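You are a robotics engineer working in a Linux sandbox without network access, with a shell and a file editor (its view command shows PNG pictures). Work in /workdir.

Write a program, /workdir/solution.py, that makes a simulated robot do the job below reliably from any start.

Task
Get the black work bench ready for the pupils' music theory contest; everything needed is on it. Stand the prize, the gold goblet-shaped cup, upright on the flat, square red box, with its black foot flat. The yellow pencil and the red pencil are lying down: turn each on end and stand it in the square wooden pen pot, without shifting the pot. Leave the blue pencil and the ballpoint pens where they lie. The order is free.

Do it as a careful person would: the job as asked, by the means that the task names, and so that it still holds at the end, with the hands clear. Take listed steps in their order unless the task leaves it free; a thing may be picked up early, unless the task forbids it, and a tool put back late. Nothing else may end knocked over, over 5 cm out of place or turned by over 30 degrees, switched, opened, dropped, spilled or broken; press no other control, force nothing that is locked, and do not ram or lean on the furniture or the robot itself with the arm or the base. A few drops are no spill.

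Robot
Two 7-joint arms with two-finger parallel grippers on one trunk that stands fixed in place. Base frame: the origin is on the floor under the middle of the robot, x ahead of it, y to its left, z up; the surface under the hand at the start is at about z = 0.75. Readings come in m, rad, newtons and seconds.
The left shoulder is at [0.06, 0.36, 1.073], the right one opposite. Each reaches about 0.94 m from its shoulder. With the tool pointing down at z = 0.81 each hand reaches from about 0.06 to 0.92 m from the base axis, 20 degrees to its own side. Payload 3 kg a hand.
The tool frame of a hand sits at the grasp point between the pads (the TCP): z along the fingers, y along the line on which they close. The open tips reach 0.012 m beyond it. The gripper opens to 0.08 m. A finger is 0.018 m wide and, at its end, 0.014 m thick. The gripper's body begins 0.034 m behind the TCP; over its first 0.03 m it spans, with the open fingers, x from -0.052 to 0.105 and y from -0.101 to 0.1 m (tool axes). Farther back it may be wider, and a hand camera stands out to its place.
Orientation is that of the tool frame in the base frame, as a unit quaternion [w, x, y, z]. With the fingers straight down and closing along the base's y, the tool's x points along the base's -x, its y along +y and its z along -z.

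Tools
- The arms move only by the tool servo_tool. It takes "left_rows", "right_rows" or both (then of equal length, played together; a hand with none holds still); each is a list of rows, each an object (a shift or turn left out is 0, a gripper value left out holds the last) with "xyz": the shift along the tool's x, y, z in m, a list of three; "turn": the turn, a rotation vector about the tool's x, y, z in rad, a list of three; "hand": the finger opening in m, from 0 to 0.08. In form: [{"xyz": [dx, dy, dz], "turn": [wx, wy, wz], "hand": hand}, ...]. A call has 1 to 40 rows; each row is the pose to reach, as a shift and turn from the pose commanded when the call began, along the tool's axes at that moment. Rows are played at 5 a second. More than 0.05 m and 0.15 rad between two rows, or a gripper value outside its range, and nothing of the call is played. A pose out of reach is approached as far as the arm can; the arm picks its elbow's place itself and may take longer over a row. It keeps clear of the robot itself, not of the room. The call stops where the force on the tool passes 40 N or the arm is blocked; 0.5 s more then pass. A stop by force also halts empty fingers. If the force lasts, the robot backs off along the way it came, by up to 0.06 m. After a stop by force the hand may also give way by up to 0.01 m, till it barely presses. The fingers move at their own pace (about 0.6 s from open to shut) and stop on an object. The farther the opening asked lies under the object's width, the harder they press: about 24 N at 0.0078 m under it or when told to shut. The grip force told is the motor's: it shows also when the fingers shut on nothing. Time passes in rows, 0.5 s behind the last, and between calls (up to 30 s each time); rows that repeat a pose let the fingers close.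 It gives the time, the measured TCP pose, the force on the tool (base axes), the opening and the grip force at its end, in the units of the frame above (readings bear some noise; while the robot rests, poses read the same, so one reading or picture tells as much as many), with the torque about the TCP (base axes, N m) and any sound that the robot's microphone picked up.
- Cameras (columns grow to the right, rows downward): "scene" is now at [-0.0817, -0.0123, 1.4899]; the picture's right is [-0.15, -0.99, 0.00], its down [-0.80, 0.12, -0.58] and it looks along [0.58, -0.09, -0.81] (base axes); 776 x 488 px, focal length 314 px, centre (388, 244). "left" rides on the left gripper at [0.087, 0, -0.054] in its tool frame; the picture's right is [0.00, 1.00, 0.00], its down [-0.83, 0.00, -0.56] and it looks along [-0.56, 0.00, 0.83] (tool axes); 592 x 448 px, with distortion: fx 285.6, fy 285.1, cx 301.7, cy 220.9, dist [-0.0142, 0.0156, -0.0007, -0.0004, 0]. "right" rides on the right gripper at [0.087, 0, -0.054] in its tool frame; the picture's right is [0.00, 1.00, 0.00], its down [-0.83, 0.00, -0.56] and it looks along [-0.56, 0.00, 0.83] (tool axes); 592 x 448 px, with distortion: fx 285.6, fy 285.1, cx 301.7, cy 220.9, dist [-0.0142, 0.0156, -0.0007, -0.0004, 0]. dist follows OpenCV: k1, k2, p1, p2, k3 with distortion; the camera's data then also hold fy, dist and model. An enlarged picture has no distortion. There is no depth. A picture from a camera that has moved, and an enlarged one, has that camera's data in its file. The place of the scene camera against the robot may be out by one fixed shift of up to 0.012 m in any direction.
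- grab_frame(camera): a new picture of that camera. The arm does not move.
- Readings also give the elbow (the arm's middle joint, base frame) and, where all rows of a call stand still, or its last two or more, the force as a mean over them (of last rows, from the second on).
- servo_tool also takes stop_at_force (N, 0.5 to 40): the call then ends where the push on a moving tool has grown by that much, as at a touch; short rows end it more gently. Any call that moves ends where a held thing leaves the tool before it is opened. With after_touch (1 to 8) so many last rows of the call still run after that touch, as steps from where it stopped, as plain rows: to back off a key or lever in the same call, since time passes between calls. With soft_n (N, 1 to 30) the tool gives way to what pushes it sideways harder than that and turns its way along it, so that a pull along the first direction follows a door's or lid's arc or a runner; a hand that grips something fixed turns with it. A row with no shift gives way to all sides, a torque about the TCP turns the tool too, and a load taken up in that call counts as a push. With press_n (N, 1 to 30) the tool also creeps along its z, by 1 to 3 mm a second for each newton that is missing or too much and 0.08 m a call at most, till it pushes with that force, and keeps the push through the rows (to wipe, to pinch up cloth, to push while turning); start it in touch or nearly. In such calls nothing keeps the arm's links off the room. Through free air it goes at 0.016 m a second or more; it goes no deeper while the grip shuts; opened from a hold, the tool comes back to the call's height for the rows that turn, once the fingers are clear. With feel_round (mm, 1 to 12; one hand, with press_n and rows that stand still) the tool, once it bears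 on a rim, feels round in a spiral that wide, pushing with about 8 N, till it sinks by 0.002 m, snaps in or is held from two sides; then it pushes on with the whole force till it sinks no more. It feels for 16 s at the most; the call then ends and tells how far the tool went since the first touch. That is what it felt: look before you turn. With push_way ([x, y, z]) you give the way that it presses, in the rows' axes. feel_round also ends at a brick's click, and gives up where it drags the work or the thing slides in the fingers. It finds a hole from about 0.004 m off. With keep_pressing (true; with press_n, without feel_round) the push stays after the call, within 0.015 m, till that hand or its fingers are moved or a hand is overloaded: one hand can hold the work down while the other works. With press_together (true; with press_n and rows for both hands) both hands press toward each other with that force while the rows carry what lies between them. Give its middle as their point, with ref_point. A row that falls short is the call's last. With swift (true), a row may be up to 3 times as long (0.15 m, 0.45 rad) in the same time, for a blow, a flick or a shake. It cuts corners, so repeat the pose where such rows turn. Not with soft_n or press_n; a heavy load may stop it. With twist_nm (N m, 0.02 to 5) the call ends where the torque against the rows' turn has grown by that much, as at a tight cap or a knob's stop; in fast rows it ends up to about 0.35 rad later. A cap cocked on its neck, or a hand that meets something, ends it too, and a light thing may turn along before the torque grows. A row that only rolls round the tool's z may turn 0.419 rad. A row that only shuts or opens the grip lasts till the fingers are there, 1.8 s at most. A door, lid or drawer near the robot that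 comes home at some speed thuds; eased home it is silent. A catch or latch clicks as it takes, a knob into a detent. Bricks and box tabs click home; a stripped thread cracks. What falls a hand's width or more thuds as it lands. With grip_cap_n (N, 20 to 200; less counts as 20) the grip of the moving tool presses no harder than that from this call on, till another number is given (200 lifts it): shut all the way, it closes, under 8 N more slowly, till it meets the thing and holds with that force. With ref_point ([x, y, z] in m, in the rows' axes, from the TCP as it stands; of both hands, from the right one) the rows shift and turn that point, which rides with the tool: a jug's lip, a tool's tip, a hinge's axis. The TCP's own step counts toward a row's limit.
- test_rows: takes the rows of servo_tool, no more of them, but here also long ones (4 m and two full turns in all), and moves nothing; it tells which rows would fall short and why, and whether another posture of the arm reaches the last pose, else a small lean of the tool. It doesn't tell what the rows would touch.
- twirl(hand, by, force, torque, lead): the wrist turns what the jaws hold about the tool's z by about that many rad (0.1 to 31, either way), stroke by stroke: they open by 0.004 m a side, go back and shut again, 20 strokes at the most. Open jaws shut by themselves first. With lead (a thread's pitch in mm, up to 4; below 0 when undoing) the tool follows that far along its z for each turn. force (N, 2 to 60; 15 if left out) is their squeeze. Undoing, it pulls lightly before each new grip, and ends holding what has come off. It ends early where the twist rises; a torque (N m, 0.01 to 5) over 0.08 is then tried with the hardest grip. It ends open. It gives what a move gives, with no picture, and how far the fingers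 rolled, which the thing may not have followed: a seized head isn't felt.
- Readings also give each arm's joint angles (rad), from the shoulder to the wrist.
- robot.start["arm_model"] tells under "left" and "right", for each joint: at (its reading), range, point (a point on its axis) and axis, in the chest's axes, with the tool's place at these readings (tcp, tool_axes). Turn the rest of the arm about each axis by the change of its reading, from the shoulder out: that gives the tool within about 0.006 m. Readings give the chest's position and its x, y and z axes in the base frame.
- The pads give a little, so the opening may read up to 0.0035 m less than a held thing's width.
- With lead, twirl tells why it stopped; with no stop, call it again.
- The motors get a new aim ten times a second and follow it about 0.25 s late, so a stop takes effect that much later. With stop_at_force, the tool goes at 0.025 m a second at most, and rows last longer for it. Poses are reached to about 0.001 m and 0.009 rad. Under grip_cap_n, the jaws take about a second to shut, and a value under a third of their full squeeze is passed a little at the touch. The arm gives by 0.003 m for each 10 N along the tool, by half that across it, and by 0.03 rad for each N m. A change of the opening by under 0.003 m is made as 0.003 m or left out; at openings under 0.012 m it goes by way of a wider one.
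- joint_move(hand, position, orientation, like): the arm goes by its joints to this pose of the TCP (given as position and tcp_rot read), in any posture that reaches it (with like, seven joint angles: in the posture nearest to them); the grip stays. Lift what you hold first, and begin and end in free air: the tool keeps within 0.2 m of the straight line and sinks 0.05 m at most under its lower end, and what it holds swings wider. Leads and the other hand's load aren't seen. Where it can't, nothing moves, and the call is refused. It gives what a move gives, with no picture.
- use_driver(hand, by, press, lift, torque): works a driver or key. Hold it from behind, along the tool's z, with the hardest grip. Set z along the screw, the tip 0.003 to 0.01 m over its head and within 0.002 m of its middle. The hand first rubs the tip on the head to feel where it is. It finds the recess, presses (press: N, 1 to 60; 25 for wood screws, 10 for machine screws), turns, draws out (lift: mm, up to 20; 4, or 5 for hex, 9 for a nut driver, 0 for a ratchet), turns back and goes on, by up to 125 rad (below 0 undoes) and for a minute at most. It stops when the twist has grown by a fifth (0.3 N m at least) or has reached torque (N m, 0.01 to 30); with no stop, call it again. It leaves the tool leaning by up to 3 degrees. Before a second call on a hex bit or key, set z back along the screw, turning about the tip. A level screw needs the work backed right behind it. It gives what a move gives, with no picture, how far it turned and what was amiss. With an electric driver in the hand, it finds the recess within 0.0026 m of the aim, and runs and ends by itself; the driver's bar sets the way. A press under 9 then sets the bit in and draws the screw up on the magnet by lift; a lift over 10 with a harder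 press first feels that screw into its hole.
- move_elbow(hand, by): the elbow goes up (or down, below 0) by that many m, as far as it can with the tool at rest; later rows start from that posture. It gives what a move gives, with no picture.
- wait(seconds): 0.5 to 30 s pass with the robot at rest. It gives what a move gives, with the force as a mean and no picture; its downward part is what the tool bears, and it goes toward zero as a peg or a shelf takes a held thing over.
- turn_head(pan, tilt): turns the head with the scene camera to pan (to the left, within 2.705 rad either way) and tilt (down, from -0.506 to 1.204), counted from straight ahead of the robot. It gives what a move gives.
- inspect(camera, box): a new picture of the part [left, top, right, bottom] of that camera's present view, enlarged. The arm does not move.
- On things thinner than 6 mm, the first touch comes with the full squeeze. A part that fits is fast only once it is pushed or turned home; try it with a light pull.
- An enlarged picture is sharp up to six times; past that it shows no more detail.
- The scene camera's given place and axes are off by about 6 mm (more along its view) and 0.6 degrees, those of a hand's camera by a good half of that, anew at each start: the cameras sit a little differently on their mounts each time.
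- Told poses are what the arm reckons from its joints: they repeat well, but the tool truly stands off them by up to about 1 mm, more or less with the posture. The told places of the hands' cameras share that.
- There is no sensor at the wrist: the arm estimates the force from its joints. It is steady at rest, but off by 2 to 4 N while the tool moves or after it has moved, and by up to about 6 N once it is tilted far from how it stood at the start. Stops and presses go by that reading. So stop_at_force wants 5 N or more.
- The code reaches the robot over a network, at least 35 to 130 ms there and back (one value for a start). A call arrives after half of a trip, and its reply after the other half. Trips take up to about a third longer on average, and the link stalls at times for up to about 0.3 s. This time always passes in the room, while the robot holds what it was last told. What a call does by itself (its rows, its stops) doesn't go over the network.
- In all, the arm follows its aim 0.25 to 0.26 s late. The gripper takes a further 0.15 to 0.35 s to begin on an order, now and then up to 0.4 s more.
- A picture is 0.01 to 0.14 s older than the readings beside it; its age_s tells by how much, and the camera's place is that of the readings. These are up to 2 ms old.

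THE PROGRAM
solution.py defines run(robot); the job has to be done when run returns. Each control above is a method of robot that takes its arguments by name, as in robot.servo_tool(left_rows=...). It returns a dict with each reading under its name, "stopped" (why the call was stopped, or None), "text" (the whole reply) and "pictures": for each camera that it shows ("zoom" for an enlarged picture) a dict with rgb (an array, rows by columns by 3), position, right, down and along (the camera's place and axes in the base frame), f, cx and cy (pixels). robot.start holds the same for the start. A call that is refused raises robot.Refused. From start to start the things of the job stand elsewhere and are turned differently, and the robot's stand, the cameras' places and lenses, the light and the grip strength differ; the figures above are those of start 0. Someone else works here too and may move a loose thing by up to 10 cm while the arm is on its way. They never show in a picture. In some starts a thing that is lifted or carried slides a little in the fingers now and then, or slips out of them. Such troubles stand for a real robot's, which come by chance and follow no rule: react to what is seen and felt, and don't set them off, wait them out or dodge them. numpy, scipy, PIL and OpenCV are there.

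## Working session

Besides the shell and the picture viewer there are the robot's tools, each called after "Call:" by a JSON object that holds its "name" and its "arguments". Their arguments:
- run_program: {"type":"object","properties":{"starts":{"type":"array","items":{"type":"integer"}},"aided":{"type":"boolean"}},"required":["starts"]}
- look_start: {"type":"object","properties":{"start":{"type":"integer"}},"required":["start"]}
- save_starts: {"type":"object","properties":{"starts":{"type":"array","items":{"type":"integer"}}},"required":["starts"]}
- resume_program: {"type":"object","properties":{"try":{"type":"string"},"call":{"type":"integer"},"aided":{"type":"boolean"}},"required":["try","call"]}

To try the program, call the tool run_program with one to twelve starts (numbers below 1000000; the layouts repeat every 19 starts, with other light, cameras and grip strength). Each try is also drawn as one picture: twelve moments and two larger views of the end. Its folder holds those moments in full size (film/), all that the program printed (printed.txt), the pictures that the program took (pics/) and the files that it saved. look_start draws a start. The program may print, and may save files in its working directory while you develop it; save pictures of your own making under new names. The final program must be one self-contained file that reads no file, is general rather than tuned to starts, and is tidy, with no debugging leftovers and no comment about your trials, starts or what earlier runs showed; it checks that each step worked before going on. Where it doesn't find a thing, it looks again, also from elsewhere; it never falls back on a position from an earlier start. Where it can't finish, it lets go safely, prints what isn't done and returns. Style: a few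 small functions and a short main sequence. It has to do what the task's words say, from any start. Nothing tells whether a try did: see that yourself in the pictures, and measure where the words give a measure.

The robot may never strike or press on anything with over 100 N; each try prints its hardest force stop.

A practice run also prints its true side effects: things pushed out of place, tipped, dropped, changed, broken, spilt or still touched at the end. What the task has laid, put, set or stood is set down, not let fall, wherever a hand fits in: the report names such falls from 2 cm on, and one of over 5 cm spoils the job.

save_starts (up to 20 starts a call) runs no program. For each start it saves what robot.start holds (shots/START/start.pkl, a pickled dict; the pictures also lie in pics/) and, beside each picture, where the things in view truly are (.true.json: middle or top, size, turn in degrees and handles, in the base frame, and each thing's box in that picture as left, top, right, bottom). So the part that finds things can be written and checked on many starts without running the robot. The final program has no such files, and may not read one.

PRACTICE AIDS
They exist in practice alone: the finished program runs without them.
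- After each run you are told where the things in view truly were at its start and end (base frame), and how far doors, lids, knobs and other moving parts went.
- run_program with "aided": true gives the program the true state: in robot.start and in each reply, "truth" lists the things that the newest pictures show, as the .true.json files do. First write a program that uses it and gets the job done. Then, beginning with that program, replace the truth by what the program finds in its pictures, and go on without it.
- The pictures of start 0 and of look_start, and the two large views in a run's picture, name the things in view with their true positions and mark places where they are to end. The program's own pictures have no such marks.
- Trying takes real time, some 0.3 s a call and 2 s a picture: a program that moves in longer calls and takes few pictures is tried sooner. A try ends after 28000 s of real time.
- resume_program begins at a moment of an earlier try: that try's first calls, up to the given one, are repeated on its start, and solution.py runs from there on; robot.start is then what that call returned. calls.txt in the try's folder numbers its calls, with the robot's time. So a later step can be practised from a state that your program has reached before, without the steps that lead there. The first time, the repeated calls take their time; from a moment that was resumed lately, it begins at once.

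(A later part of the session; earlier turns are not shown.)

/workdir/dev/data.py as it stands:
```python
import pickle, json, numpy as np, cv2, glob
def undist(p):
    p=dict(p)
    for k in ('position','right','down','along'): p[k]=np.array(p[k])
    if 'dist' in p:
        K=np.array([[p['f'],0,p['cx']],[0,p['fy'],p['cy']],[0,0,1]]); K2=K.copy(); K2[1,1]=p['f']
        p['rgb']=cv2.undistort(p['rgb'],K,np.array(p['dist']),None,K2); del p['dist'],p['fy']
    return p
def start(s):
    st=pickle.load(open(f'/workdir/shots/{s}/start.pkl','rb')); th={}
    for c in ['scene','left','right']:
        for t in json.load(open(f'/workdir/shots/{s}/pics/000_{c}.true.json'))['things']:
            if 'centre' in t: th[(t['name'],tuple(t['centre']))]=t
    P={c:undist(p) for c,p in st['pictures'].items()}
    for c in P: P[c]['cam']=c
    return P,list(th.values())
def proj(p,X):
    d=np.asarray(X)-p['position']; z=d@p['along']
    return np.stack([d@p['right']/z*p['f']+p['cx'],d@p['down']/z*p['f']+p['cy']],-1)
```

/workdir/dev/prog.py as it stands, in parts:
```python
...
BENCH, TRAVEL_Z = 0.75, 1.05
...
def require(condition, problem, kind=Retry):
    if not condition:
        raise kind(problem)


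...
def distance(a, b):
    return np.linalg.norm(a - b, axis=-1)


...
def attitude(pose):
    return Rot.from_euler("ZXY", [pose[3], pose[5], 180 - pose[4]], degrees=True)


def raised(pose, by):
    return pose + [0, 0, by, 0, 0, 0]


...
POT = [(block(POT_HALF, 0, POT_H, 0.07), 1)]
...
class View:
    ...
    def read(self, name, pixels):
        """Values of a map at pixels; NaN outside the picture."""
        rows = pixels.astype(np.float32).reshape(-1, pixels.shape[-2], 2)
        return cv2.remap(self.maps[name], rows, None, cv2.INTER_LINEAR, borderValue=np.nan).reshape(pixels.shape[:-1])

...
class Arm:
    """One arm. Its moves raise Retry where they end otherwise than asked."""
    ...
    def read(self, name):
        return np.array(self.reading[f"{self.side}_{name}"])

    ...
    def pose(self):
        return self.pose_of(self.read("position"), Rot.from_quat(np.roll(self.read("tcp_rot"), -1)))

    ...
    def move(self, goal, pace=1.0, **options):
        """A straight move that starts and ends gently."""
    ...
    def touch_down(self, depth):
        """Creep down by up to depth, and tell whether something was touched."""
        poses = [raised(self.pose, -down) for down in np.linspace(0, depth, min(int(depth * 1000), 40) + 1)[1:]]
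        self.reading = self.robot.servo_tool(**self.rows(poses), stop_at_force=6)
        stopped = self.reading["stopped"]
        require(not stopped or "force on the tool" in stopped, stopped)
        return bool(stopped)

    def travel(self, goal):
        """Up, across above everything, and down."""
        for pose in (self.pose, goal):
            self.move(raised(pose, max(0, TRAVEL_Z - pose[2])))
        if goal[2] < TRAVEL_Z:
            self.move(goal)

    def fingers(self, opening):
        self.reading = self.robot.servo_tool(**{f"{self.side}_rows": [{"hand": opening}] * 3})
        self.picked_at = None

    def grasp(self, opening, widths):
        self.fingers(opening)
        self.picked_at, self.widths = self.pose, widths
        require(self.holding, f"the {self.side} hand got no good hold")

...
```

```bash
cd /workdir && sed -n 380,800p dev/prog.py
```

```text
# ---------------------------------------------------------------- the robot

class Arm:
    """One arm. Its moves raise Retry where they end otherwise than asked."""

    def __init__(self, robot, side):
        self.robot, self.side, self.reading = robot, side, robot.start
        self.sign = 1 if side == "left" else -1
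        self.picked_at = None

    def read(self, name):
        return np.array(self.reading[f"{self.side}_{name}"])

    def pose_of(self, position, rotation):
        """A pose, with its yaw within the range of this wrist."""
        yaw, roll, pitch = rotation.as_euler("ZXY", degrees=True)
        return np.r_[position, (yaw + 180 + 60 * self.sign) % 360 - 180 - 60 * self.sign, -pitch % 360 - 180, roll]

    @property
    def pose(self):
        return self.pose_of(self.read("position"), Rot.from_quat(np.roll(self.read("tcp_rot"), -1)))

    def rows(self, poses):
        here, back = self.pose[:3], attitude(self.pose).inv()
        return {f"{self.side}_rows": [{"xyz": back.apply(pose[:3] - here).tolist(),
                                       "turn": (back * attitude(pose)).as_rotvec().tolist()} for pose in poses]}

    def reaches(self, goal):
        above = raised(goal, max(0, TRAVEL_Z - goal[2]))
        poses = np.vstack([np.linspace(self.pose, above, 10), np.linspace(above, goal, 5)])
        return "fall short" not in self.robot.test_rows(**self.rows(poses))["text"]

    def move(self, goal, pace=1.0, **options):
        """A straight move that starts and ends gently."""
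        way = goal - self.pose
        count = int(max(np.linalg.norm(way[:3]) / 0.03, np.linalg.norm(way[3:]) / 4.3) / pace) + 2
        if count > 40:
            self.move(goal - way / 2, pace, **options)
            return self.move(goal, pace, **options)
        poses = self.pose + np.outer(1 - np.cos(np.arange(1, count + 1) * np.pi / count), way / 2)
        self.reading = self.robot.servo_tool(**self.rows(poses), **options)
        require(not self.reading["stopped"], self.reading["stopped"])
        require(distance(self.pose[:3], goal[:3]) < 0.006, f"the {self.side} hand fell short")

    def descend(self, goal):
        self.move(goal, pace=0.3, stop_at_force=9)

    def touch_down(self, depth):
        """Creep down by up to depth, and tell whether something was touched."""
        poses = [raised(self.pose, -down) for down in np.linspace(0, depth, min(int(depth * 1000), 40) + 1)[1:]]
        self.reading = self.robot.servo_tool(**self.rows(poses), stop_at_force=6)
        stopped = self.reading["stopped"]
        require(not stopped or "force on the tool" in stopped, stopped)
        return bool(stopped)

    def travel(self, goal):
        """Up, across above everything, and down."""
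        for pose in (self.pose, goal):
            self.move(raised(pose, max(0, TRAVEL_Z - pose[2])))
        if goal[2] < TRAVEL_Z:
            self.move(goal)

    def fingers(self, opening):
        self.reading = self.robot.servo_tool(**{f"{self.side}_rows": [{"hand": opening}] * 3})
        self.picked_at = None

    def grasp(self, opening, widths):
        self.fingers(opening)
        self.picked_at, self.widths = self.pose, widths
        require(self.holding, f"the {self.side} hand got no good hold")

    @property
    def holding(self):
        return self.picked_at is not None and self.widths[0] < self.read("grip_width") < self.widths[1]

    def carry(self, goal, load, obstacles):
        """Take the load (points in the base frame) across to goal, at a height that clears the obstacles."""
        start = self.pose
        shape = np.vstack([hand_shape(self.read("grip_width")), attitude(start).inv().apply(load - start[:3])])
        path = np.linspace(start, goal, int(distance(start[:3], goal[:3]) / 0.01) + 6)
        for z in np.arange(path[:, 2].max(), 1.12, 0.01):
            path[:, 2] = z
            if clearance(shape, path, obstacles) > 0.012:
                break
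        for pose in (path[0], path[-1], goal):
            if distance(pose, self.pose) > 0.002:
                self.move(pose, pace=0.7)
        require(self.holding, f"the {self.side} hand lost its hold")

    def bringing(self, ends, place, way, swing=0):
        """The pose that brings a held thing's lower end to a place and points its upper end a given way."""
        turn = Rot.from_rotvec(UP * swing, degrees=True)
        turn = Rot.align_vectors([way], [turn.apply(unit(ends[0] - ends[1]))])[0] * turn
        return self.pose_of(place + turn.apply(self.pose[:3] - ends[1]), turn * attitude(self.pose))

    def let_go(self):
        """Put back whatever is held, by touch, and leave the hand empty and high up."""
        if self.holding:
            self.travel(raised(self.picked_at, 0.06))
            self.touch_down(0.035) or self.touch_down(0.035)
        if self.picked_at is not None:
            self.fingers(min(OPEN, self.widths[1] + 0.015))
        self.move(raised(self.pose, max(0, TRAVEL_Z - self.pose[2])))


class Rig:
    """Both arms and the three cameras."""

    def __init__(self, robot):
        self.robot, self.left, self.right = robot, Arm(robot, "left"), Arm(robot, "right")
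        self.errors = dict.fromkeys(("scene", "left", "right"), np.zeros(6))
        robot.turn_head(pan=0.0, tilt=0.8)

    def view(self, camera):
        first = self.robot.start["pictures"][camera]
        box = [0, 0, *first["rgb"].shape[1::-1]]
        if camera == "scene":
            box = [int(first["cx" if k % 2 == 0 else "cy"] + first["f"] * t) for k, t in enumerate((-0.6, -0.42, 0.6, 0.33))]
        return View(camera, self.robot.inspect(camera=camera, box=box)["pictures"]["zoom"], self.errors[camera])

    def look(self):
        return Sight([self.view(camera) for camera in self.errors])

    def to_viewpoint(self, arm, number=-1):
        arm.travel(VIEWPOINTS[number] * [1, arm.sign, 1, arm.sign, 1, 1])

    def survey(self):
        """Look from many sides, and calibrate the cameras on these pictures."""
        views = []
        self.to_viewpoint(self.right)
        for arm in (self.left, self.right):
            arm.fingers(OPEN)
            for number in range(len(VIEWPOINTS)):
                self.to_viewpoint(arm, number)
                views.append(self.view(arm.side))
        views.append(self.view("scene"))
        self.errors.update(calibrate(views))
        return Sight(views)

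    def overview(self):
        for arm in (self.left, self.right):
            self.to_viewpoint(arm)
        return self.look()

    def line_up(self, arm, name, plan, height):
        """Bring the held thing to a height above the pose that plan finds, till a new look agrees."""
        for _ in range(5):
            seen = self.look()
            goal = plan(seen)
            agreed = distance(raised(goal, height)[:3], arm.pose[:3]) < 0.008
            arm.carry(raised(goal, height), seen.solid(name), seen.obstacles(but=name))
            if agreed:
                return goal
        raise Retry("the looks do not agree")


# ---------------------------------------------------------------- the cup

def cup_ends(cup):
    return placed(np.outer([CUP_TOP, CUP_FOOT], UP), cup)


def cup_stands(seen):
    rim, foot = cup_ends(seen.cup)
    return lean(rim - foot) < 7 and distance(foot, seen.box[:3] + BOX_H * UP) < 0.016


def cup_grasp(seen):
    rim, foot = cup_ends(seen.cup)
    require(lean(rim - foot) < 10, "the cup is not upright")
    level = BENCH + BOX_H * (foot[2] > BENCH + BOX_H / 2)
    cup = refine(CUP[:1], np.r_[seen.cup[:2], level - CUP_FOOT, 0, 0, 0], [1, 1, 0, 0, 0, 0], seen.views, [("warm", 0.002)])
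    return raised(cup, CUP_TOP - 0.024)


def take_cup(rig, seen):
    arm, grasp = rig.right, cup_grasp(seen)
    arm.fingers(OPEN)
    arm.travel(raised(grasp, 0.06))
    closer = cup_grasp(rig.look())
    require(distance(closer, grasp) < 0.02, "the cup has been moved")
    arm.move(raised(closer, 0.045))
    arm.descend(closer)
    require(distance(cup_grasp(rig.look()), closer) < 0.008, "the cup has been moved")
    arm.grasp(CUP_GRIP, (CUP_GRIP + 0.003, 0.076))
    arm.move(raised(arm.pose, 0.055), pace=0.4)


def place_cup(rig, seen):
    def on_box(seen):
        require(distance(seen.cup[:3], arm.pose[:3]) < 0.045, "the cup is not in the hand")
        return arm.bringing(cup_ends(seen.cup), seen.box[:3] + BOX_H * UP, UP)

    arm = rig.right
    take_cup(rig, seen)
    goal = rig.line_up(arm, "cup", on_box, 0.02)
    touched = arm.touch_down(0.03)
    require(touched and abs(arm.pose[2] - goal[2]) < 0.009, "the cup did not come down on the box")
    arm.fingers(OPEN)
    arm.move(raised(arm.pose, 0.05), pace=0.3)


# ---------------------------------------------------------------- the pencils

def pencil_stands(seen, colour):
    top, foot = getattr(seen, colour)
    return inside_pot(foot, seen.pot) and foot[2] < BENCH + 0.045 and lean(top - foot) < 30


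def nearest_first(ends, point):
    return ends[np.argsort(distance(ends, point))]


def pencil_grasp(arm, ends, inset, tilt):
    """The pose that takes a pencil at inset from its first end, with the camera over its long part."""
    way = unit(ends[1] - ends[0])
    rotation = attitude([0, 0, 0, np.degrees(np.arctan2(-way[1], -way[0])), tilt, 0])
    pose = arm.pose_of(ends[0] + inset * way - rotation.apply(0.005 * UP), rotation)
    return raised(pose, max(0, BENCH - pose[2] - rotation.apply(hand_shape(0))[:, 2].min()))


def choose_grasp(arm, seen, colour):
    """(ends, inset, tilt) of the most natural grasp that is in reach and has room."""
    pencil, obstacles, options = getattr(seen, colour), seen.obstacles(but=colour), []
    for ends, inset, tilt in product((pencil, pencil[::-1]), (0.018, 0.006, 0.033), (-12, -20, -30, -40, 10, 35)):
        pose, slope = pencil_grasp(arm, ends, inset, tilt), lean(ends[0] - ends[1])
        if 30 < slope + tilt < 83 and slope < 100 and -215 < pose[3] < 80:
            room = clearance(hand_shape(PENCIL_OPENING), [raised(pose, z) for z in (0, 0.02, 0.05, 0.08)], obstacles)
            cost = abs(slope + tilt - 78) + 500 * abs(inset - 0.018) + 100 * ends[0, 0] - 8000 * min(room, 0.006)
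            options += [(cost, pose, (ends, inset, tilt))] * int(room > 0.002)
    for _, pose, grasp in sorted(options, key=lambda option: option[0]):
        if arm.reaches(pose):
            return grasp
    raise Retry(f"no grasp on the {colour} pencil has room and is in reach")


def take_pencil(rig, seen, colour):
    arm = rig.left
    ends, inset, tilt = choose_grasp(arm, seen, colour)
    grasp = pencil_grasp(arm, ends, inset, tilt)
    arm.fingers(PENCIL_OPENING)
    arm.travel(raised(grasp, 0.1))
    arm.descend(raised(grasp, 0.012))
    seen = rig.look()
    closer = pencil_grasp(arm, nearest_first(getattr(seen, colour), ends[0]), inset, tilt)
    require(distance(closer[:3], grasp[:3]) < 0.012 and abs(closer[3] - grasp[3]) < 12, f"the {colour} pencil has been moved")
    arm.move(raised(closer, 0.01))
    if arm.touch_down(0.015):
        arm.move(raised(arm.pose, 0.001))
    arm.grasp(0.0, (0.003, 0.011))
    return seen, lean(ends[0] - ends[1]) + tilt


def corner_of_pot(arm, seen, colour):
    """The pose that stands the held pencil in a free corner of the pot, leaning into it a little."""
    ends, obstacles, options = getattr(seen, colour), seen.obstacles(but=colour), []
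    require(distance(ends[0], arm.pose[:3]) < 0.06, f"the {colour} pencil is not in the hand")
    for side, corner in product(range(4), (-1, 1)):
        yaw = (np.degrees(seen.pot[5]) + 90 * side) % 360 - 270
        out = Rot.from_rotvec(UP * yaw, degrees=True).apply([-1, corner, 0])
        pose = arm.bringing(ends, seen.pot[:3] + 0.022 * out + POT_FLOOR * UP, UP + 0.05 * out, yaw - arm.pose[3])
        if -140 < yaw < 10 and pose[4] < 92:
            room = clearance(hand_shape(PENCIL_RELEASE), [raised(pose, z) for z in (0, 0.03, 0.06)], obstacles)
            options += [(abs(yaw + 90) / 9 + corner - 4000 * min(room, 0.012), pose)] * int(room > 0.004)
    for _, pose in sorted(options, key=lambda option: option[0]):
        if arm.reaches(pose):
            return pose
    raise Retry(f"the hand has no room to stand the {colour} pencil in the pot")


def stand_pencil(rig, seen, colour):
    arm = rig.left
    rig.right.travel(np.r_[seen.pot[:2] + [0.08, -0.24], 1.14, 90, 0, 0])
    seen, upright = take_pencil(rig, seen, colour)
    load, obstacles, beside = seen.solid(colour), seen.obstacles(but=colour), seen.pot[:2] + [0.09, 0.18]
    arm.carry(np.r_[beside, arm.pose[2] + 0.05, arm.pose[3:]], load, obstacles)
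    arm.move(np.r_[beside, 0.95, -90, upright, 0], pace=0.8)
    goal = rig.line_up(arm, colour, lambda seen: corner_of_pot(arm, seen, colour), POT_H + CONE + 0.012)
    arm.descend(raised(goal, CONE + 0.008))
    touched = arm.touch_down(CONE + 0.02)
    require(touched and arm.holding, f"the {colour} pencil did not reach the pot's floor")
    arm.fingers(PENCIL_RELEASE)
    arm.move(arm.pose + np.r_[attitude(arm.pose).apply(-0.06 * UP), 0, 0, 0], pace=0.4)


# ---------------------------------------------------------------- the job

JOBS = {"the cup on the box": (cup_stands, place_cup, ()),
        "the yellow pencil in the pot": (pencil_stands, stand_pencil, ("yellow",)),
        "the red pencil in the pot": (pencil_stands, stand_pencil, ("red",))}


def is_done(job, seen):
    check, _, arguments = JOBS[job]
    try:
        return check(seen, *arguments)
    except Unseen:
        return False


def run(robot):
    rig = Rig(robot)
    seen, attempts = rig.survey(), dict.fromkeys(JOBS, 0)
    while True:
        left = [job for job in JOBS if not is_done(job, seen)]
        job = next((job for job in left if attempts[job] < ATTEMPTS), None)
        if job is None:
            break
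        attempts[job] += 1
        try:
            JOBS[job][1](rig, seen, *JOBS[job][2])
            seen = rig.overview()
        except Retry as problem:
            print(f"{job}: {problem}")
            rig.left.let_go()
            rig.right.let_go()
            seen = rig.survey() if isinstance(problem, Unseen) else rig.overview()
    print("Not done: " + "; ".join(left) if left else "Done.")
```

```bash
cd /workdir && cat dev/wrap.py dev/show.sh dev/pics.py dev/t1.py; echo ------; cat dev/exp2.py
```

```text
# ======================= development wrapper =======================
import pickle as _pk, time as _time, traceback as _tb
_log = open('log.txt', 'w')
_T = {}; _pics = []; _now = [0.0]
np.set_printoptions(precision=4, suppress=True, linewidth=220)
def _L(*a):
    _log.write(' '.join(map(str, a)) + '\n'); _log.flush()
_print = print
def print(*a):
    _print('%.0fs' % _now[0], *[str(x)[:130] for x in a]); _L('PRINT', *a)
class _Proxy:
    def __init__(s, robot): s._r = robot; s.start = robot.start; s.Refused = robot.Refused; s.n = 0
    def __getattr__(s, name):
        def call(**kw):
            r = getattr(s._r, name)(**kw); s.n += 1; _now[0] = r.get('t', _now[0])
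            th = r.get('truth') or []
            th = [t for t in th if 'centre' in t and t['name'] in ('pencil', 'cup trophy', 'medal box', 'pen pot')]
            if name == 'inspect':
                p = dict(r['pictures']['zoom']); p.update(cam=kw['camera'], truth=th, n=s.n)
                p['png'] = cv2.imencode('.png', p.pop('rgb'))[1]; _pics.append(p)
            elif name == 'test_rows':
                if 'fall short' in r['text']: _L(s.n, 'test', r['text'][:150])
            else:
                for side in ('left', 'right'):
                    if side + '_rows' in kw or kw.get('hand') == side:
                        a = Arm(s, side); a.reading = r; p = a.pose
                        _L(s.n, '%.1f' % r['t'], side[0], len(kw.get(side + '_rows', [])), p[:3], np.round(p[3:], 1), 'F', r[side + '_force'], 'w', r[side + '_grip_width'],
                           r[side + '_finger_force'], 'q', np.round(r[side + '_joint angles'], 1), kw.get('stop_at_force', ''), (r['stopped'] or '')[:110],
                           [l for l in r['text'].split('\n') if 'heard' in l or 'short' in l] or '')
            return r
        return call
_View0 = View.__init__
def _vinit(s, camera, picture, error):
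    _View0(s, camera, picture, error); s.idx = len(_pics) - 1
View.__init__ = _vinit
_conf = Sight.confirmed
def _confirmed(s, name, thing, fits):
    key = {'pen pot': 'pen pot', 'red box': 'medal box', 'cup': 'cup trophy'}.get(name, 'pencil')
    th = [t for v in s.views[-3:] for t in _pics[v.idx]['truth'] if t['name'] == key]
    if key == 'pencil': c = thing.mean(0); ex = 'lean %.1f top %s' % (lean(thing[0] - thing[1]), thing[0])
    elif key == 'cup trophy': c = placed(np.array([0, 0, -0.06]), thing); ex = 'lean %.1f' % np.degrees(np.linalg.norm(thing[3:]))
    else: c = thing[:3] + [0, 0, 0.045 if key == 'pen pot' else 0.017]; ex = 'yaw %.1f' % np.degrees(thing[5])
    e = ''
    if th:
        t = min(th, key=lambda t: np.linalg.norm(c - t['centre']))
        e = 'ERR %s true yaw %d tilt %d' % (np.round((c - t['centre']) * 1000, 1), t['yaw'], t['tilt'])
    _L('     see', [v.idx for v in s.views][-1], name, c, ex, '/'.join('%d' % (100 * f) for f in fits), e)
    return _conf(s, name, thing, fits)
Sight.confirmed = _confirmed
_cal = calibrate; _errs = []
def calibrate(views):
    e = _cal(views); _errs.append((len(_pics), e)); _L('CAL', {c: np.round(x * 1000, 1) for c, x in e.items()}); return e
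_run = run
def run(robot):
    t0 = _time.process_time(); px = _Proxy(robot)
    try:
        _run(px)
    except Exception:
        _L(_tb.format_exc()); raise
    finally:
        _pk.dump((_pics, _errs), open('p.pkl', 'wb')); _L('cpu', _time.process_time() - t0, 'calls', px.n, 'pics', len(_pics))
#!/bin/bash
# show.sh RUN FROM TO : condensed log
sed -n "$2,$3p" /workdir/runs/$1/log.txt | sed -E 's/ q \[[^]]*\]//; s/ +/ /g; s/\[ /[/g; s/ \]/]/g; s/stopped in row/row/; s/the force on the tool changed.*/TOUCH/; s/; the commanded pose.*//; s/0\.([0-9]{3})[0-9]/.\1/g' | cut -c1-170
import pickle,cv2,numpy as np,sys
def load(run):
    P,E=pickle.load(open(f'/workdir/runs/{run}/p.pkl','rb'))
    for p in P: p['rgb']=cv2.imdecode(p['png'],1)
    return P,E
def views(run,idx,PE=None):
    import prog
    P,E=PE or load(run); out=[]
    for i in idx:
        e=[x for n,x in E if n<=i+9]; e=(e[-1] if e else E[0][1])
        out.append(prog.View(P[i]['cam'],P[i],e[P[i]['cam']]))
    return out
if __name__=='__main__':
    P,E=load(sys.argv[1]); ims=[cv2.resize(P[int(i)]['rgb'],(560,420),interpolation=cv2.INTER_AREA) for i in sys.argv[2:]]
    while len(ims)%3: ims.append(ims[0]*0)
    cv2.imwrite('/tmp/a.png',np.vstack([np.hstack(ims[k:k+3]) for k in range(0,len(ims),3)])[...,::-1])
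import sys,time; sys.path.insert(0,'/workdir/dev')
from data import *; from prog import *
np.set_printoptions(precision=4,suppress=True,linewidth=200)
Z=pickle.load(open('runs/006_start12/z.pkl','rb'))
V=[View(p['cam'],p,np.zeros(6)) for p in Z if p['tag']=='cal']
t=time.time(); print(calibrate(V),time.time()-t)
for vs in (V,[V[0],V[4],V[8]]):
  S=Sight(vs)
  for n in ('pot','box','cup','yellow','red'):
    t=time.time(); print(n,getattr(S,n).ravel(),'%.1f'%(time.time()-t))
  print(cup_grasp(S))
  t=time.time(); ob=S.obstacles('red'); print(ob.n,time.time()-t)
class R: 
    start={'left_position':[0.66,0.36,1.13],'left_tcp_rot':list(np.roll(attitude([0,0,0,-90,5,0]).as_quat(),1))}
    def test_rows(s,**k): return {'text':''}
a=Arm(R(),'left'); print(a.pose)
for c in ('yellow','red'):
    t=time.time(); g=choose_grasp(a,S,c); print(g,pencil_grasp(a,*g),time.time()-t, clearance(hand_shape(PENCIL_OPENING),[pencil_grasp(a,*g)],S.obstacles(c)))
------


def run(robot):
    log = open('log.txt', 'w')
    def L(*a): log.write(' '.join(map(str, a)) + '\n'); log.flush()
    arm, other = Arm(robot, 'left'), Arm(robot, 'right')
    robot.turn_head(pan=0.0, tilt=0.8)
    def truth(cam):
        return [t for t in robot.grab_frame(camera=cam)['truth'] if t['name'] == 'pencil' and 'centre' in t]
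    other.travel(np.array([0.66, -0.16, 1.14, 90, 0, 0]))
    arm.travel(np.array([0.66, 0.36, 1.13, -90, 5, 0]))
    first = max(truth('left'), key=lambda t: t['centre'][1]); home = np.array(first['centre']) + [-0.06, 0.1, 0]
    def state():
        t = min(truth('left'), key=lambda t: distance(np.array(t['centre']), arm.pose[:3]))
        return np.round(attitude(arm.pose).inv().apply(np.array(t['centre']) - arm.pose[:3]) * 1000).tolist(), t['yaw'], t['tilt']
    settings = [('t0 shut', 0, 0.035, 0, 0.0, 200), ('t0 cap20', 0, 0.035, 0, 0.0, 20), ('t0 w5', 0, 0.035, 0, 0.005, 200)] * 2
    k = int(robot.start['left_position'][0] * 1e4) % len(settings)
    for name, tilt, off, lift, w, cap in settings[k:] + settings[:k]:
        try:
            t = max(truth('left'), key=lambda t: t['centre'][1]); a = np.radians((t['yaw'] + 90) % 180 - 90); d = np.array([np.cos(a), np.sin(a), 0])
            c = np.array(t['centre']); g = pencil_grasp(arm, np.array([c - off * d, c + 0.1 * d]), 0, tilt)
            arm.fingers(0.024); arm.move(raised(g, 0.12)); arm.move(raised(g, 0.012), pace=0.5); arm.touch_down(0.02)
            if arm.pose[2] > BENCH + 0.014: L('early touch', arm.pose); arm.touch_down(0.01)
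            if lift: arm.move(raised(arm.pose, lift))
            z = arm.pose[2]
            arm.reading = robot.servo_tool(left_rows=[{'hand': w}] * 5, grip_cap_n=cap)
            t0 = arm.reading['t']; out = '%s z%.1f w%.1f f%.0f' % (name, (z - BENCH) * 1000, arm.read('grip_width') * 1000, arm.read('finger_force'))
            arm.move(raised(arm.pose, 0.04)); out += ' %s' % (state(),); last = arm.read('grip_width')
            base = np.r_[home[:2], 0.81, -180, tilt, 0]
            try:
                up = np.r_[home[:2], 0.95, -90, 90, 0]
                for i, p in enumerate([base, up, raised(up, 0.05), up + [-0.1, -0.08, 0.05, 0, 0, 0], up + [-0.1, -0.08, -0.03, 0, 0, 0], up, base]):
                    arm.move(p, pace=0.8)
                    if i == 4: out += ' | POT %.0fs %s' % (arm.reading['t'] - t0, state())
                    if abs(arm.read('grip_width') - last) > 0.00015:
                        last = arm.read('grip_width'); out += ' | %.0fs w%.1f %s' % (arm.reading['t'] - t0, last * 1000, state())
                out += ' | KEPT %.0fs %s' % (arm.reading['t'] - t0, state())
                arm.move(np.r_[arm.pose[:2], z + 0.01, -180, tilt, 0]); arm.touch_down(0.02)
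            except Retry as e:
                out += ' | LOST %.0fs leg %d %s' % (arm.reading['t'] - t0, i, str(e)[:50])
            L(out)
        except (Retry, ValueError) as e:
            L(name, 'failed', str(e)[:80])
        arm.fingers(0.024); arm.move(raised(arm.pose, max(0, 0.98 - arm.pose[2]))); arm.move(np.r_[home[:2] + [-0.08, 0], 1.05, -180, -10, 0])
```

```bash
cd /workdir && for r in 008_start11 008_start12 008_start4 008_start7 009_start11 009_start12 009_start2 009_start4; do echo == $r; cut -c1-330 runs/$r/log.txt; done; cat dev/exp1.py | tail -40
```

```text
== 008_start11
t0 mid shut z19.6 w0.0 f33 ([4.0, 35.0, 55.0], -2.0, 30) | KEPT 25s ([80.0, 95.0, 57.0], -7.0, 30)
t30 press shut failed stopped in row 3 (left hand): the held thing left the tool; the commanded pose i
t12 shut z14.9 w6.7 f42 ([38.0, 1.0, 26.0], -6.0, 87) | KEPT 24s ([38.0, 0.0, 26.0], 0.0, 87)
t0 press shut z12.4 w6.7 f43 ([41.0, -0.0, 9.0], 0.0, 90) | KEPT 24s ([42.0, -0.0, 9.0], 0.0, 98)
t12 w4 z14.3 w7.0 f37 ([40.0, -0.0, 19.0], 0.0, 90) | 8s w6.2 ([39.0, 1.0, 20.0], -1.0, 63) | KEPT 24s ([38.0, 0.0, 23.0], 0.0, 59)
t12 cap20 z13.8 w7.0 f28 ([40.0, -0.0, 19.0], 0.0, 30) | 11s w6.2 ([40.0, 1.0, 20.0], 0.0, 1) | KEPT 24s ([40.0, 1.0, 22.0], 0.0, 2)
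== 008_start12
t0 press shut z12.8 w6.9 f31 ([41.0, 0.0, 9.0], -6.0, 30) | KEPT 23s ([42.0, 0.0, 9.0], 0.0, 30)
t12 w4 z14.1 w6.9 f25 ([40.0, -0.0, 19.0], 0.0, 30) | 4s w7.1 ([36.0, 0.0, 29.0], 0.0, 40) | 20s w6.9 ([37.0, 0.0, 30.0], 0.0, 45) | KEPT 24s ([36.0, -1.0, 30.0], 0.0, 45)
t12 cap20 z14.2 w7.1 f22 ([39.0, -0.0, 21.0], 0.0, 5) | LOST 3s
t0 mid shut z12.5 w6.9 f30 ([0.0, 1.0, 8.0], 0.0, 30) | KEPT 23s ([1.0, 0.0, 9.0], 0.0, 30)
t30 press shut z14.9 w6.9 f31 ([33.0, -0.0, 32.0], 0.0, 30) | LOST 3s
t12 shut z15.3 w6.9 f31 ([40.0, -0.0, 22.0], 2.0, 4) | KEPT 24s ([40.0, -0.0, 22.0], 1.0, 4)
== 008_start4
t12 w4 z13.9 w7.0 f36 ([41.0, 0.0, 19.0], -6.0, 30) | 15s w6.1 ([40.0, 0.0, 20.0], 0.0, 55) | KEPT 24s ([40.0, 0.0, 20.0], 0.0, 56)
t12 cap20 z13.7 w7.0 f28 ([40.0, 0.0, 19.0], 0.0, 31) | 8s w6.1 ([39.0, 0.0, 21.0], 0.0, 61) | KEPT 26s ([39.0, 1.0, 22.0], 0.0, 60)
t0 mid shut z12.4 w6.8 f43 ([0.0, 0.0, 8.0], -1.0, 31) | 12s w6.6 ([-1.0, -1.0, 8.0], 0.0, 40) | 17s w6.0 ([-0.0, -0.0, 9.0], 0.0, 59) | KEPT 24s ([-1.0, -0.0, 11.0], 0.0, 60)
t30 press shut z15.3 w6.8 f43 ([32.0, -0.0, 32.0], -1.0, 30) | 4s w6.0 ([31.0, 0.0, 34.0], 0.0, 63) | 9s w5.8 ([30.0, 0.0, 34.0], 0.0, 60) | KEPT 25s ([30.0, -0.0, 37.0], 0.0, 60)
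t12 shut z14.9 w6.8 f43 ([38.0, -0.0, 22.0], 0.0, 89) | 11s w6.0 ([38.0, -2.0, 23.0], 0.0, 55) | 20s w5.8 ([38.0, -0.0, 25.0], 0.0, 59) | KEPT 25s ([38.0, -0.0, 25.0], 0.0, 59)
t0 press shut z12.4 w6.8 f43 ([42.0, 0.0, 9.0], 0.0, 30) | 6s w6.0 ([42.0, -1.0, 10.0], 0.0, 58) | KEPT 24s ([42.0, -0.0, 14.0], 0.0, 59)
== 008_start7
t12 w4 z13.9 w7.6 f6 ([40.0, 0.0, 19.0], -6.0, 30) | 21s w6.9 ([40.0, -0.0, 22.0], 0.0, 63) | KEPT 24s ([40.0, 0.0, 22.0], 0.0, 63)
t12 cap20 z13.8 w7.0 f22 ([39.0, -1.0, 21.0], 0.0, 118) | KEPT 24s ([39.0, 0.0, 21.0], 0.0, 118)
t0 mid shut z12.6 w7.0 f22 ([-0.0, 0.0, 9.0], 0.0, 90) | 14s w6.3 ([-0.0, 0.0, 10.0], 0.0, 58) | KEPT 23s ([-0.0, 1.0, 9.0], 0.0, 58)
t30 press shut z15.2 w0.0 f16 ([-15.0, -86.0, 50.0], 4.0, 30) | KEPT 25s ([-57.0, -83.0, 33.0], 4.0, 30)
t12 shut z14.9 w7.0 f22 ([40.0, -0.0, 20.0], 4.0, 30) | KEPT 26s ([39.0, -0.0, 19.0], 0.0, 30)
t0 press shut z12.3 w7.0 f22 ([42.0, -0.0, 9.0], 0.0, 30) | KEPT 24s ([42.0, -0.0, 8.0], 0.0, 30)
== 009_start11
t0 cap20 z12.6 w7.0 f35 ([35.0, 0.0, 9.0], -6.0, 30) | POT 16s ([35.0, -0.0, 9.0], 62.0, 90) | LOST 23s leg 6 stopped in row 16 (left hand): the held thing left
t0 w5 z12.3 w7.0 f35 ([35.0, 0.0, 8.0], 65.0, 150) | 14s w6.7 ([35.0, -0.0, 8.0], -169.0, 90) | POT 20s ([35.0, -0.0, 8.0], -134.0, 90) | 30s w6.2 ([36.0, 0.0, 12.0], 0.0, 177) | KEPT 30s ([36.0, 0.0, 12.0], 0.0, 177)
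t0 shut z12.5 w6.7 f43 ([34.0, 0.0, 9.0], 0.0, 150) | POT 16s ([34.0, 0.0, 9.0], 143.0, 90) | KEPT 26s ([35.0, 0.0, 9.0], 0.0, 160)
t0 cap20 z12.0 w7.0 f22 ([35.0, 0.0, 9.0], 0.0, 135) | POT 16s ([35.0, 1.0, 8.0], -106.0, 90) | 26s w6.4 ([35.0, -1.0, 9.0], 0.0, 117) | KEPT 26s ([36.0, -1.0, 9.0], 0.0, 117)
t0 w5 z12.4 w7.0 f35 ([35.0, 0.0, 9.0], 0.0, 90) | 11s w6.2 ([36.0, -0.0, 9.0], -94.0, 90) | POT 16s ([35.0, -0.0, 8.0], -26.0, 90) | KEPT 26s ([35.0, -0.0, 11.0], 0.0, 60)
t0 shut z12.5 w6.7 f43 ([34.0, 0.0, 8.0], 0.0, 90) | 10s w5.9 ([34.0, 0.0, 9.0], 75.0, 90) | POT 16s ([34.0, 0.0, 9.0], 76.0, 90) | KEPT 26s ([34.0, 0.0, 10.0], 0.0, 120)
== 009_start12
t0 cap20 z12.8 w0.0 f3 ([-36.0, -31.0, 48.0], -6.0, 30) | POT 16s ([166.0, 93.0, -19.0], -6.0, 30) | KEPT 27s ([-7.0, 62.0, 57.0], -6.0, 30)
t0 w5 z12.7 w7.1 f24 ([35.0, -0.0, 8.0], -6.0, 30) | LOST 10s leg 1 stopped in row 33 (left hand): the held thing left
t0 shut failed the left hand fell short
== 009_start2
t0 shut z12.2 w6.8 f40 ([35.0, 0.0, 9.0], -6.0, 30) | LOST 10s leg 1 stopped in row 32 (left hand): the held thing left
early touch [ 6.69300000e-01  1.22900000e-01  7.69300000e-01 -1.02089959e+02
  5.49533744e-02  2.50150712e-01]
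t0 cap20 z19.3 w0.0 f24 ([36.0, 2.0, 55.0], 78.0, 90) | POT 20s ([166.0, 77.0, 12.0], 78.0, 90) | KEPT 30s ([-23.0, 93.0, 57.0], 78.0, 90)
t0 w5 z12.4 w6.8 f33 ([36.0, 0.0, 9.0], 78.0, 90) | LOST 18s leg 3 stopped in row 6 (left hand): the held thing left 
t0 shut z12.3 w6.8 f40 ([35.0, -0.0, 9.0], -9.0, 151) | 4s w6.1 ([36.0, -0.0, 10.0], 0.0, 178) | POT 17s ([35.0, 0.0, 10.0], -87.0, 88) | LOST 19s leg 5 stopped in row 7 (left hand): the held thing left 
t0 cap20 z12.3 w6.8 f34 ([34.0, -0.0, 9.0], -120.0, 30) | POT 19s ([34.0, 1.0, 8.0], 72.0, 90) | 29s w6.1 ([35.0, -0.0, 10.0], -180.0, 59) | KEPT 29s ([35.0, -0.0, 10.0], -180.0, 59)
t0 w5 z12.3 w6.8 f33 ([35.0, -0.0, 9.0], -180.0, 29) | LOST 14s leg 3 stopped in row 5 (left hand): the held thing left 
== 009_start4
t0 w5 z12.4 w7.0 f33 ([35.0, -0.0, 9.0], -6.0, 30) | LOST 7s leg 1 the left hand fell short
def run(robot):
    log = open('log.txt', 'w')
    def L(*a): log.write(' '.join(map(str, a)) + '\n'); log.flush()
    arm, other = Arm(robot, 'left'), Arm(robot, 'right')
    robot.turn_head(pan=0.0, tilt=0.8)
    def truth(cam):
        return [t for t in robot.grab_frame(camera=cam)['truth'] if t['name'] == 'pencil' and 'centre' in t]
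    other.travel(np.array([0.66, -0.16, 1.14, 90, 0, 0]))
    arm.travel(np.array([0.66, 0.36, 1.13, -90, 5, 0]))
    first = max(truth('left'), key=lambda t: t['centre'][1]); home = np.array(first['centre']) + [-0.06, 0.09, 0]
    def state():
        t = min(truth('left'), key=lambda t: distance(np.array(t['centre']), arm.pose[:3]))
        return np.round(attitude(arm.pose).inv().apply(np.array(t['centre']) - arm.pose[:3]) * 1000).tolist(), t['yaw'], t['tilt']
    settings = [('t12 shut', -12, 0.042, 0.001, 0.0, 200), ('t0 press shut', 0, 0.042, 0, 0.0, 200), ('t12 w4', -12, 0.042, 0, 0.004, 200),
                ('t12 cap20', -12, 0.042, 0, 0.0, 20), ('t0 mid shut', 0, 0.0, 0, 0.0, 200), ('t30 press shut', -30, 0.042, 0, 0.0, 200)]
    k = int(robot.start['left_position'][0] * 1e4) % len(settings)
    for name, tilt, off, lift, w, cap in settings[k:] + settings[:k]:
        try:
            t = max(truth('left'), key=lambda t: t['centre'][1]); a = np.radians((t['yaw'] + 90) % 180 - 90); d = np.array([np.cos(a), np.sin(a), 0])
            c = np.array(t['centre']); g = pencil_grasp(arm, np.array([c - off * d, c + 0.1 * d]), 0, tilt)
            arm.fingers(0.024); arm.move(raised(g, 0.12)); arm.move(raised(g, 0.012), pace=0.5); arm.touch_down(0.02)
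            if lift: arm.move(raised(arm.pose, lift))
            z = arm.pose[2]
            arm.reading = robot.servo_tool(left_rows=[{'hand': w}] * 5, grip_cap_n=cap)
            t0 = arm.reading['t']; out = '%s z%.1f w%.1f f%.0f' % (name, (z - BENCH) * 1000, arm.read('grip_width') * 1000, arm.read('finger_force'))
            arm.move(raised(arm.pose, 0.04)); out += ' %s' % (state(),); last = arm.read('grip_width')
            base = np.r_[home[:2], 0.81, -180, tilt, 0]
            try:
                for i in range(10):
                    arm.move(base + ([-0.1, 0.03, 0.0, 0, 0, 0] if i % 2 else [0, 0, 0.01, 0, 0, 0]), pace=0.5)
                    if abs(arm.read('grip_width') - last) > 0.00015:
                        last = arm.read('grip_width'); out += ' | %.0fs w%.1f %s' % (arm.reading['t'] - t0, last * 1000, state())
                out += ' | KEPT %.0fs %s' % (arm.reading['t'] - t0, state())
                arm.move(np.r_[arm.pose[:2], z + 0.01, -180, tilt, 0]); arm.touch_down(0.02)
            except Retry as e:
                out += ' | LOST %.0fs' % (arm.reading['t'] - t0)
            L(out)
        except (Retry, ValueError) as e:
            L(name, 'failed', str(e)[:80])
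        arm.fingers(0.024); arm.move(raised(arm.pose, 0.15)); arm.move(np.r_[home[:2] + [-0.05, 0], 1.0, -180, -10, 0])
```

View /workdir/start0/pics/000_scene.png

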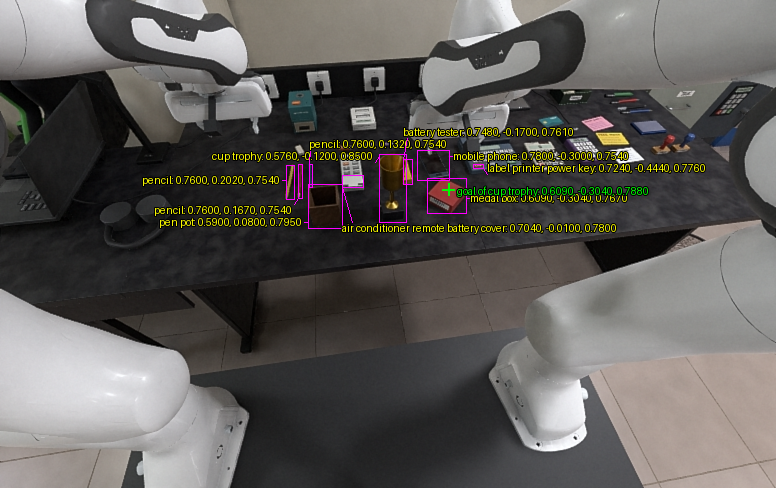

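```bash
cd /workdir && cat > dev/exp3.py <<'EOF'


def run(robot):
    log = open('log.txt', 'w')
    def L(*a): log.write(' '.join(map(str, a)) + '\n'); log.flush()
    arm, other = Arm(robot, 'left'), Arm(robot, 'right')
    robot.turn_head(pan=0.0, tilt=0.8)
    def truth(cam, name='pencil'):
        return [t for t in robot.grab_frame(camera=cam)['truth'] if t['name'] == name and 'centre' in t]
    other.travel(np.array([0.66, -0.3, 1.14, 90, 0, 0]))
    view = np.array([0.66, 0.3, 1.1, -90, 5, 0])
    arm.travel(view)
    def state():
        t = min(truth('left'), key=lambda t: distance(np.array(t['centre']), arm.pose[:3]))
        return np.round(attitude(arm.pose).inv().apply(np.array(t['centre']) - arm.pose[:3]) * 1000).tolist(), t['tilt']
    def pose_at(t):
        a = (t['yaw'] + 90) % 180 - 90
        return np.r_[t['centre'], a - 180 if a > -30 else a, 0, 0]
    on_rim = False
    for k in range(8):
        w = (0.0, 0.005)[k % 2]
        out = 'w%.3f' % w
        try:
            if not on_rim:
                arm.travel(view)
                pot = np.array(truth('left', 'pen pot')[0]['centre'])
                t = max([t for t in truth('left') if t['centre'][2] < 0.76 and distance(np.array(t['centre'][:2]), pot[:2]) > 0.11 and t['centre'][1] < 0.45], key=lambda t: t['centre'][1])
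                g = pose_at(t); g[2] = BENCH + 0.012
                arm.fingers(0.024); arm.travel(raised(g, 0.1)); arm.move(raised(g, 0.01), pace=0.5); arm.touch_down(0.02)
                if arm.pose[2] > BENCH + 0.014: arm.touch_down(0.01)
                arm.grasp(0.0, (0.003, 0.011))
                arm.move(raised(arm.pose, 0.11))
                arm.move(np.r_[pot[:2], 0.87, -180, 0, 0]); arm.move(np.r_[pot[:2], 0.853, -180, 0, 0])
                out += ' laid %s' % (state(),)
                arm.fingers(0.024)
            t = min(truth('left'), key=lambda t: distance(np.array(t['centre']), arm.pose[:3]))
            on_rim = False
            require(t['centre'][2] > 0.83, 'not on rim %s' % t['centre'])
            g = pose_at(t); g[0] -= 0.02
            arm.move(g, pace=0.5)
            arm.grasp(w, (0.003, 0.011))
            t0 = arm.reading['t']; out += ' w%.1f f%.0f' % (arm.read('grip_width') * 1000, arm.read('finger_force'))
            arm.move(raised(arm.pose, 0.04)); out += ' %s' % (state(),); last = arm.read('grip_width')
            base = np.r_[pot[:2] + [0.05, 0.22], 0.88, -180, 0, 0]
            try:
                up = np.r_[base[:2], 0.97, -90, 85, 0]
                for i, p in enumerate([base, up, raised(up, 0.05), up + [-0.08, -0.06, 0.05, 0, 0, 0], up + [-0.08, -0.06, -0.03, 0, 0, 0], up, base, raised(g, 0.04)]):
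                    arm.move(p, pace=0.8)
                    if i == 4: out += ' | POT %.0fs %s' % (arm.reading['t'] - t0, state())
                    if abs(arm.read('grip_width') - last) > 0.00015:
                        last = arm.read('grip_width'); out += ' | %.0fs w%.1f %s' % (arm.reading['t'] - t0, last * 1000, state())
                s = state()
                out += ' | KEPT %.0fs %s' % (arm.reading['t'] - t0, s)
                arm.move(raised(g, 0.001 + max(0, s[0][2]) / 1000), pace=0.5); on_rim = True
            except Retry as e:
                out += ' | LOST %.0fs leg %d %s' % (arm.reading['t'] - t0, i, str(e)[:50])
            L(out)
        except (Retry, ValueError) as e:
            L(out, 'failed', str(e)[:80])
        arm.fingers(0.024)
EOF
cat dev/prog.py dev/exp3.py > solution.py
```

```text
(no output)
```

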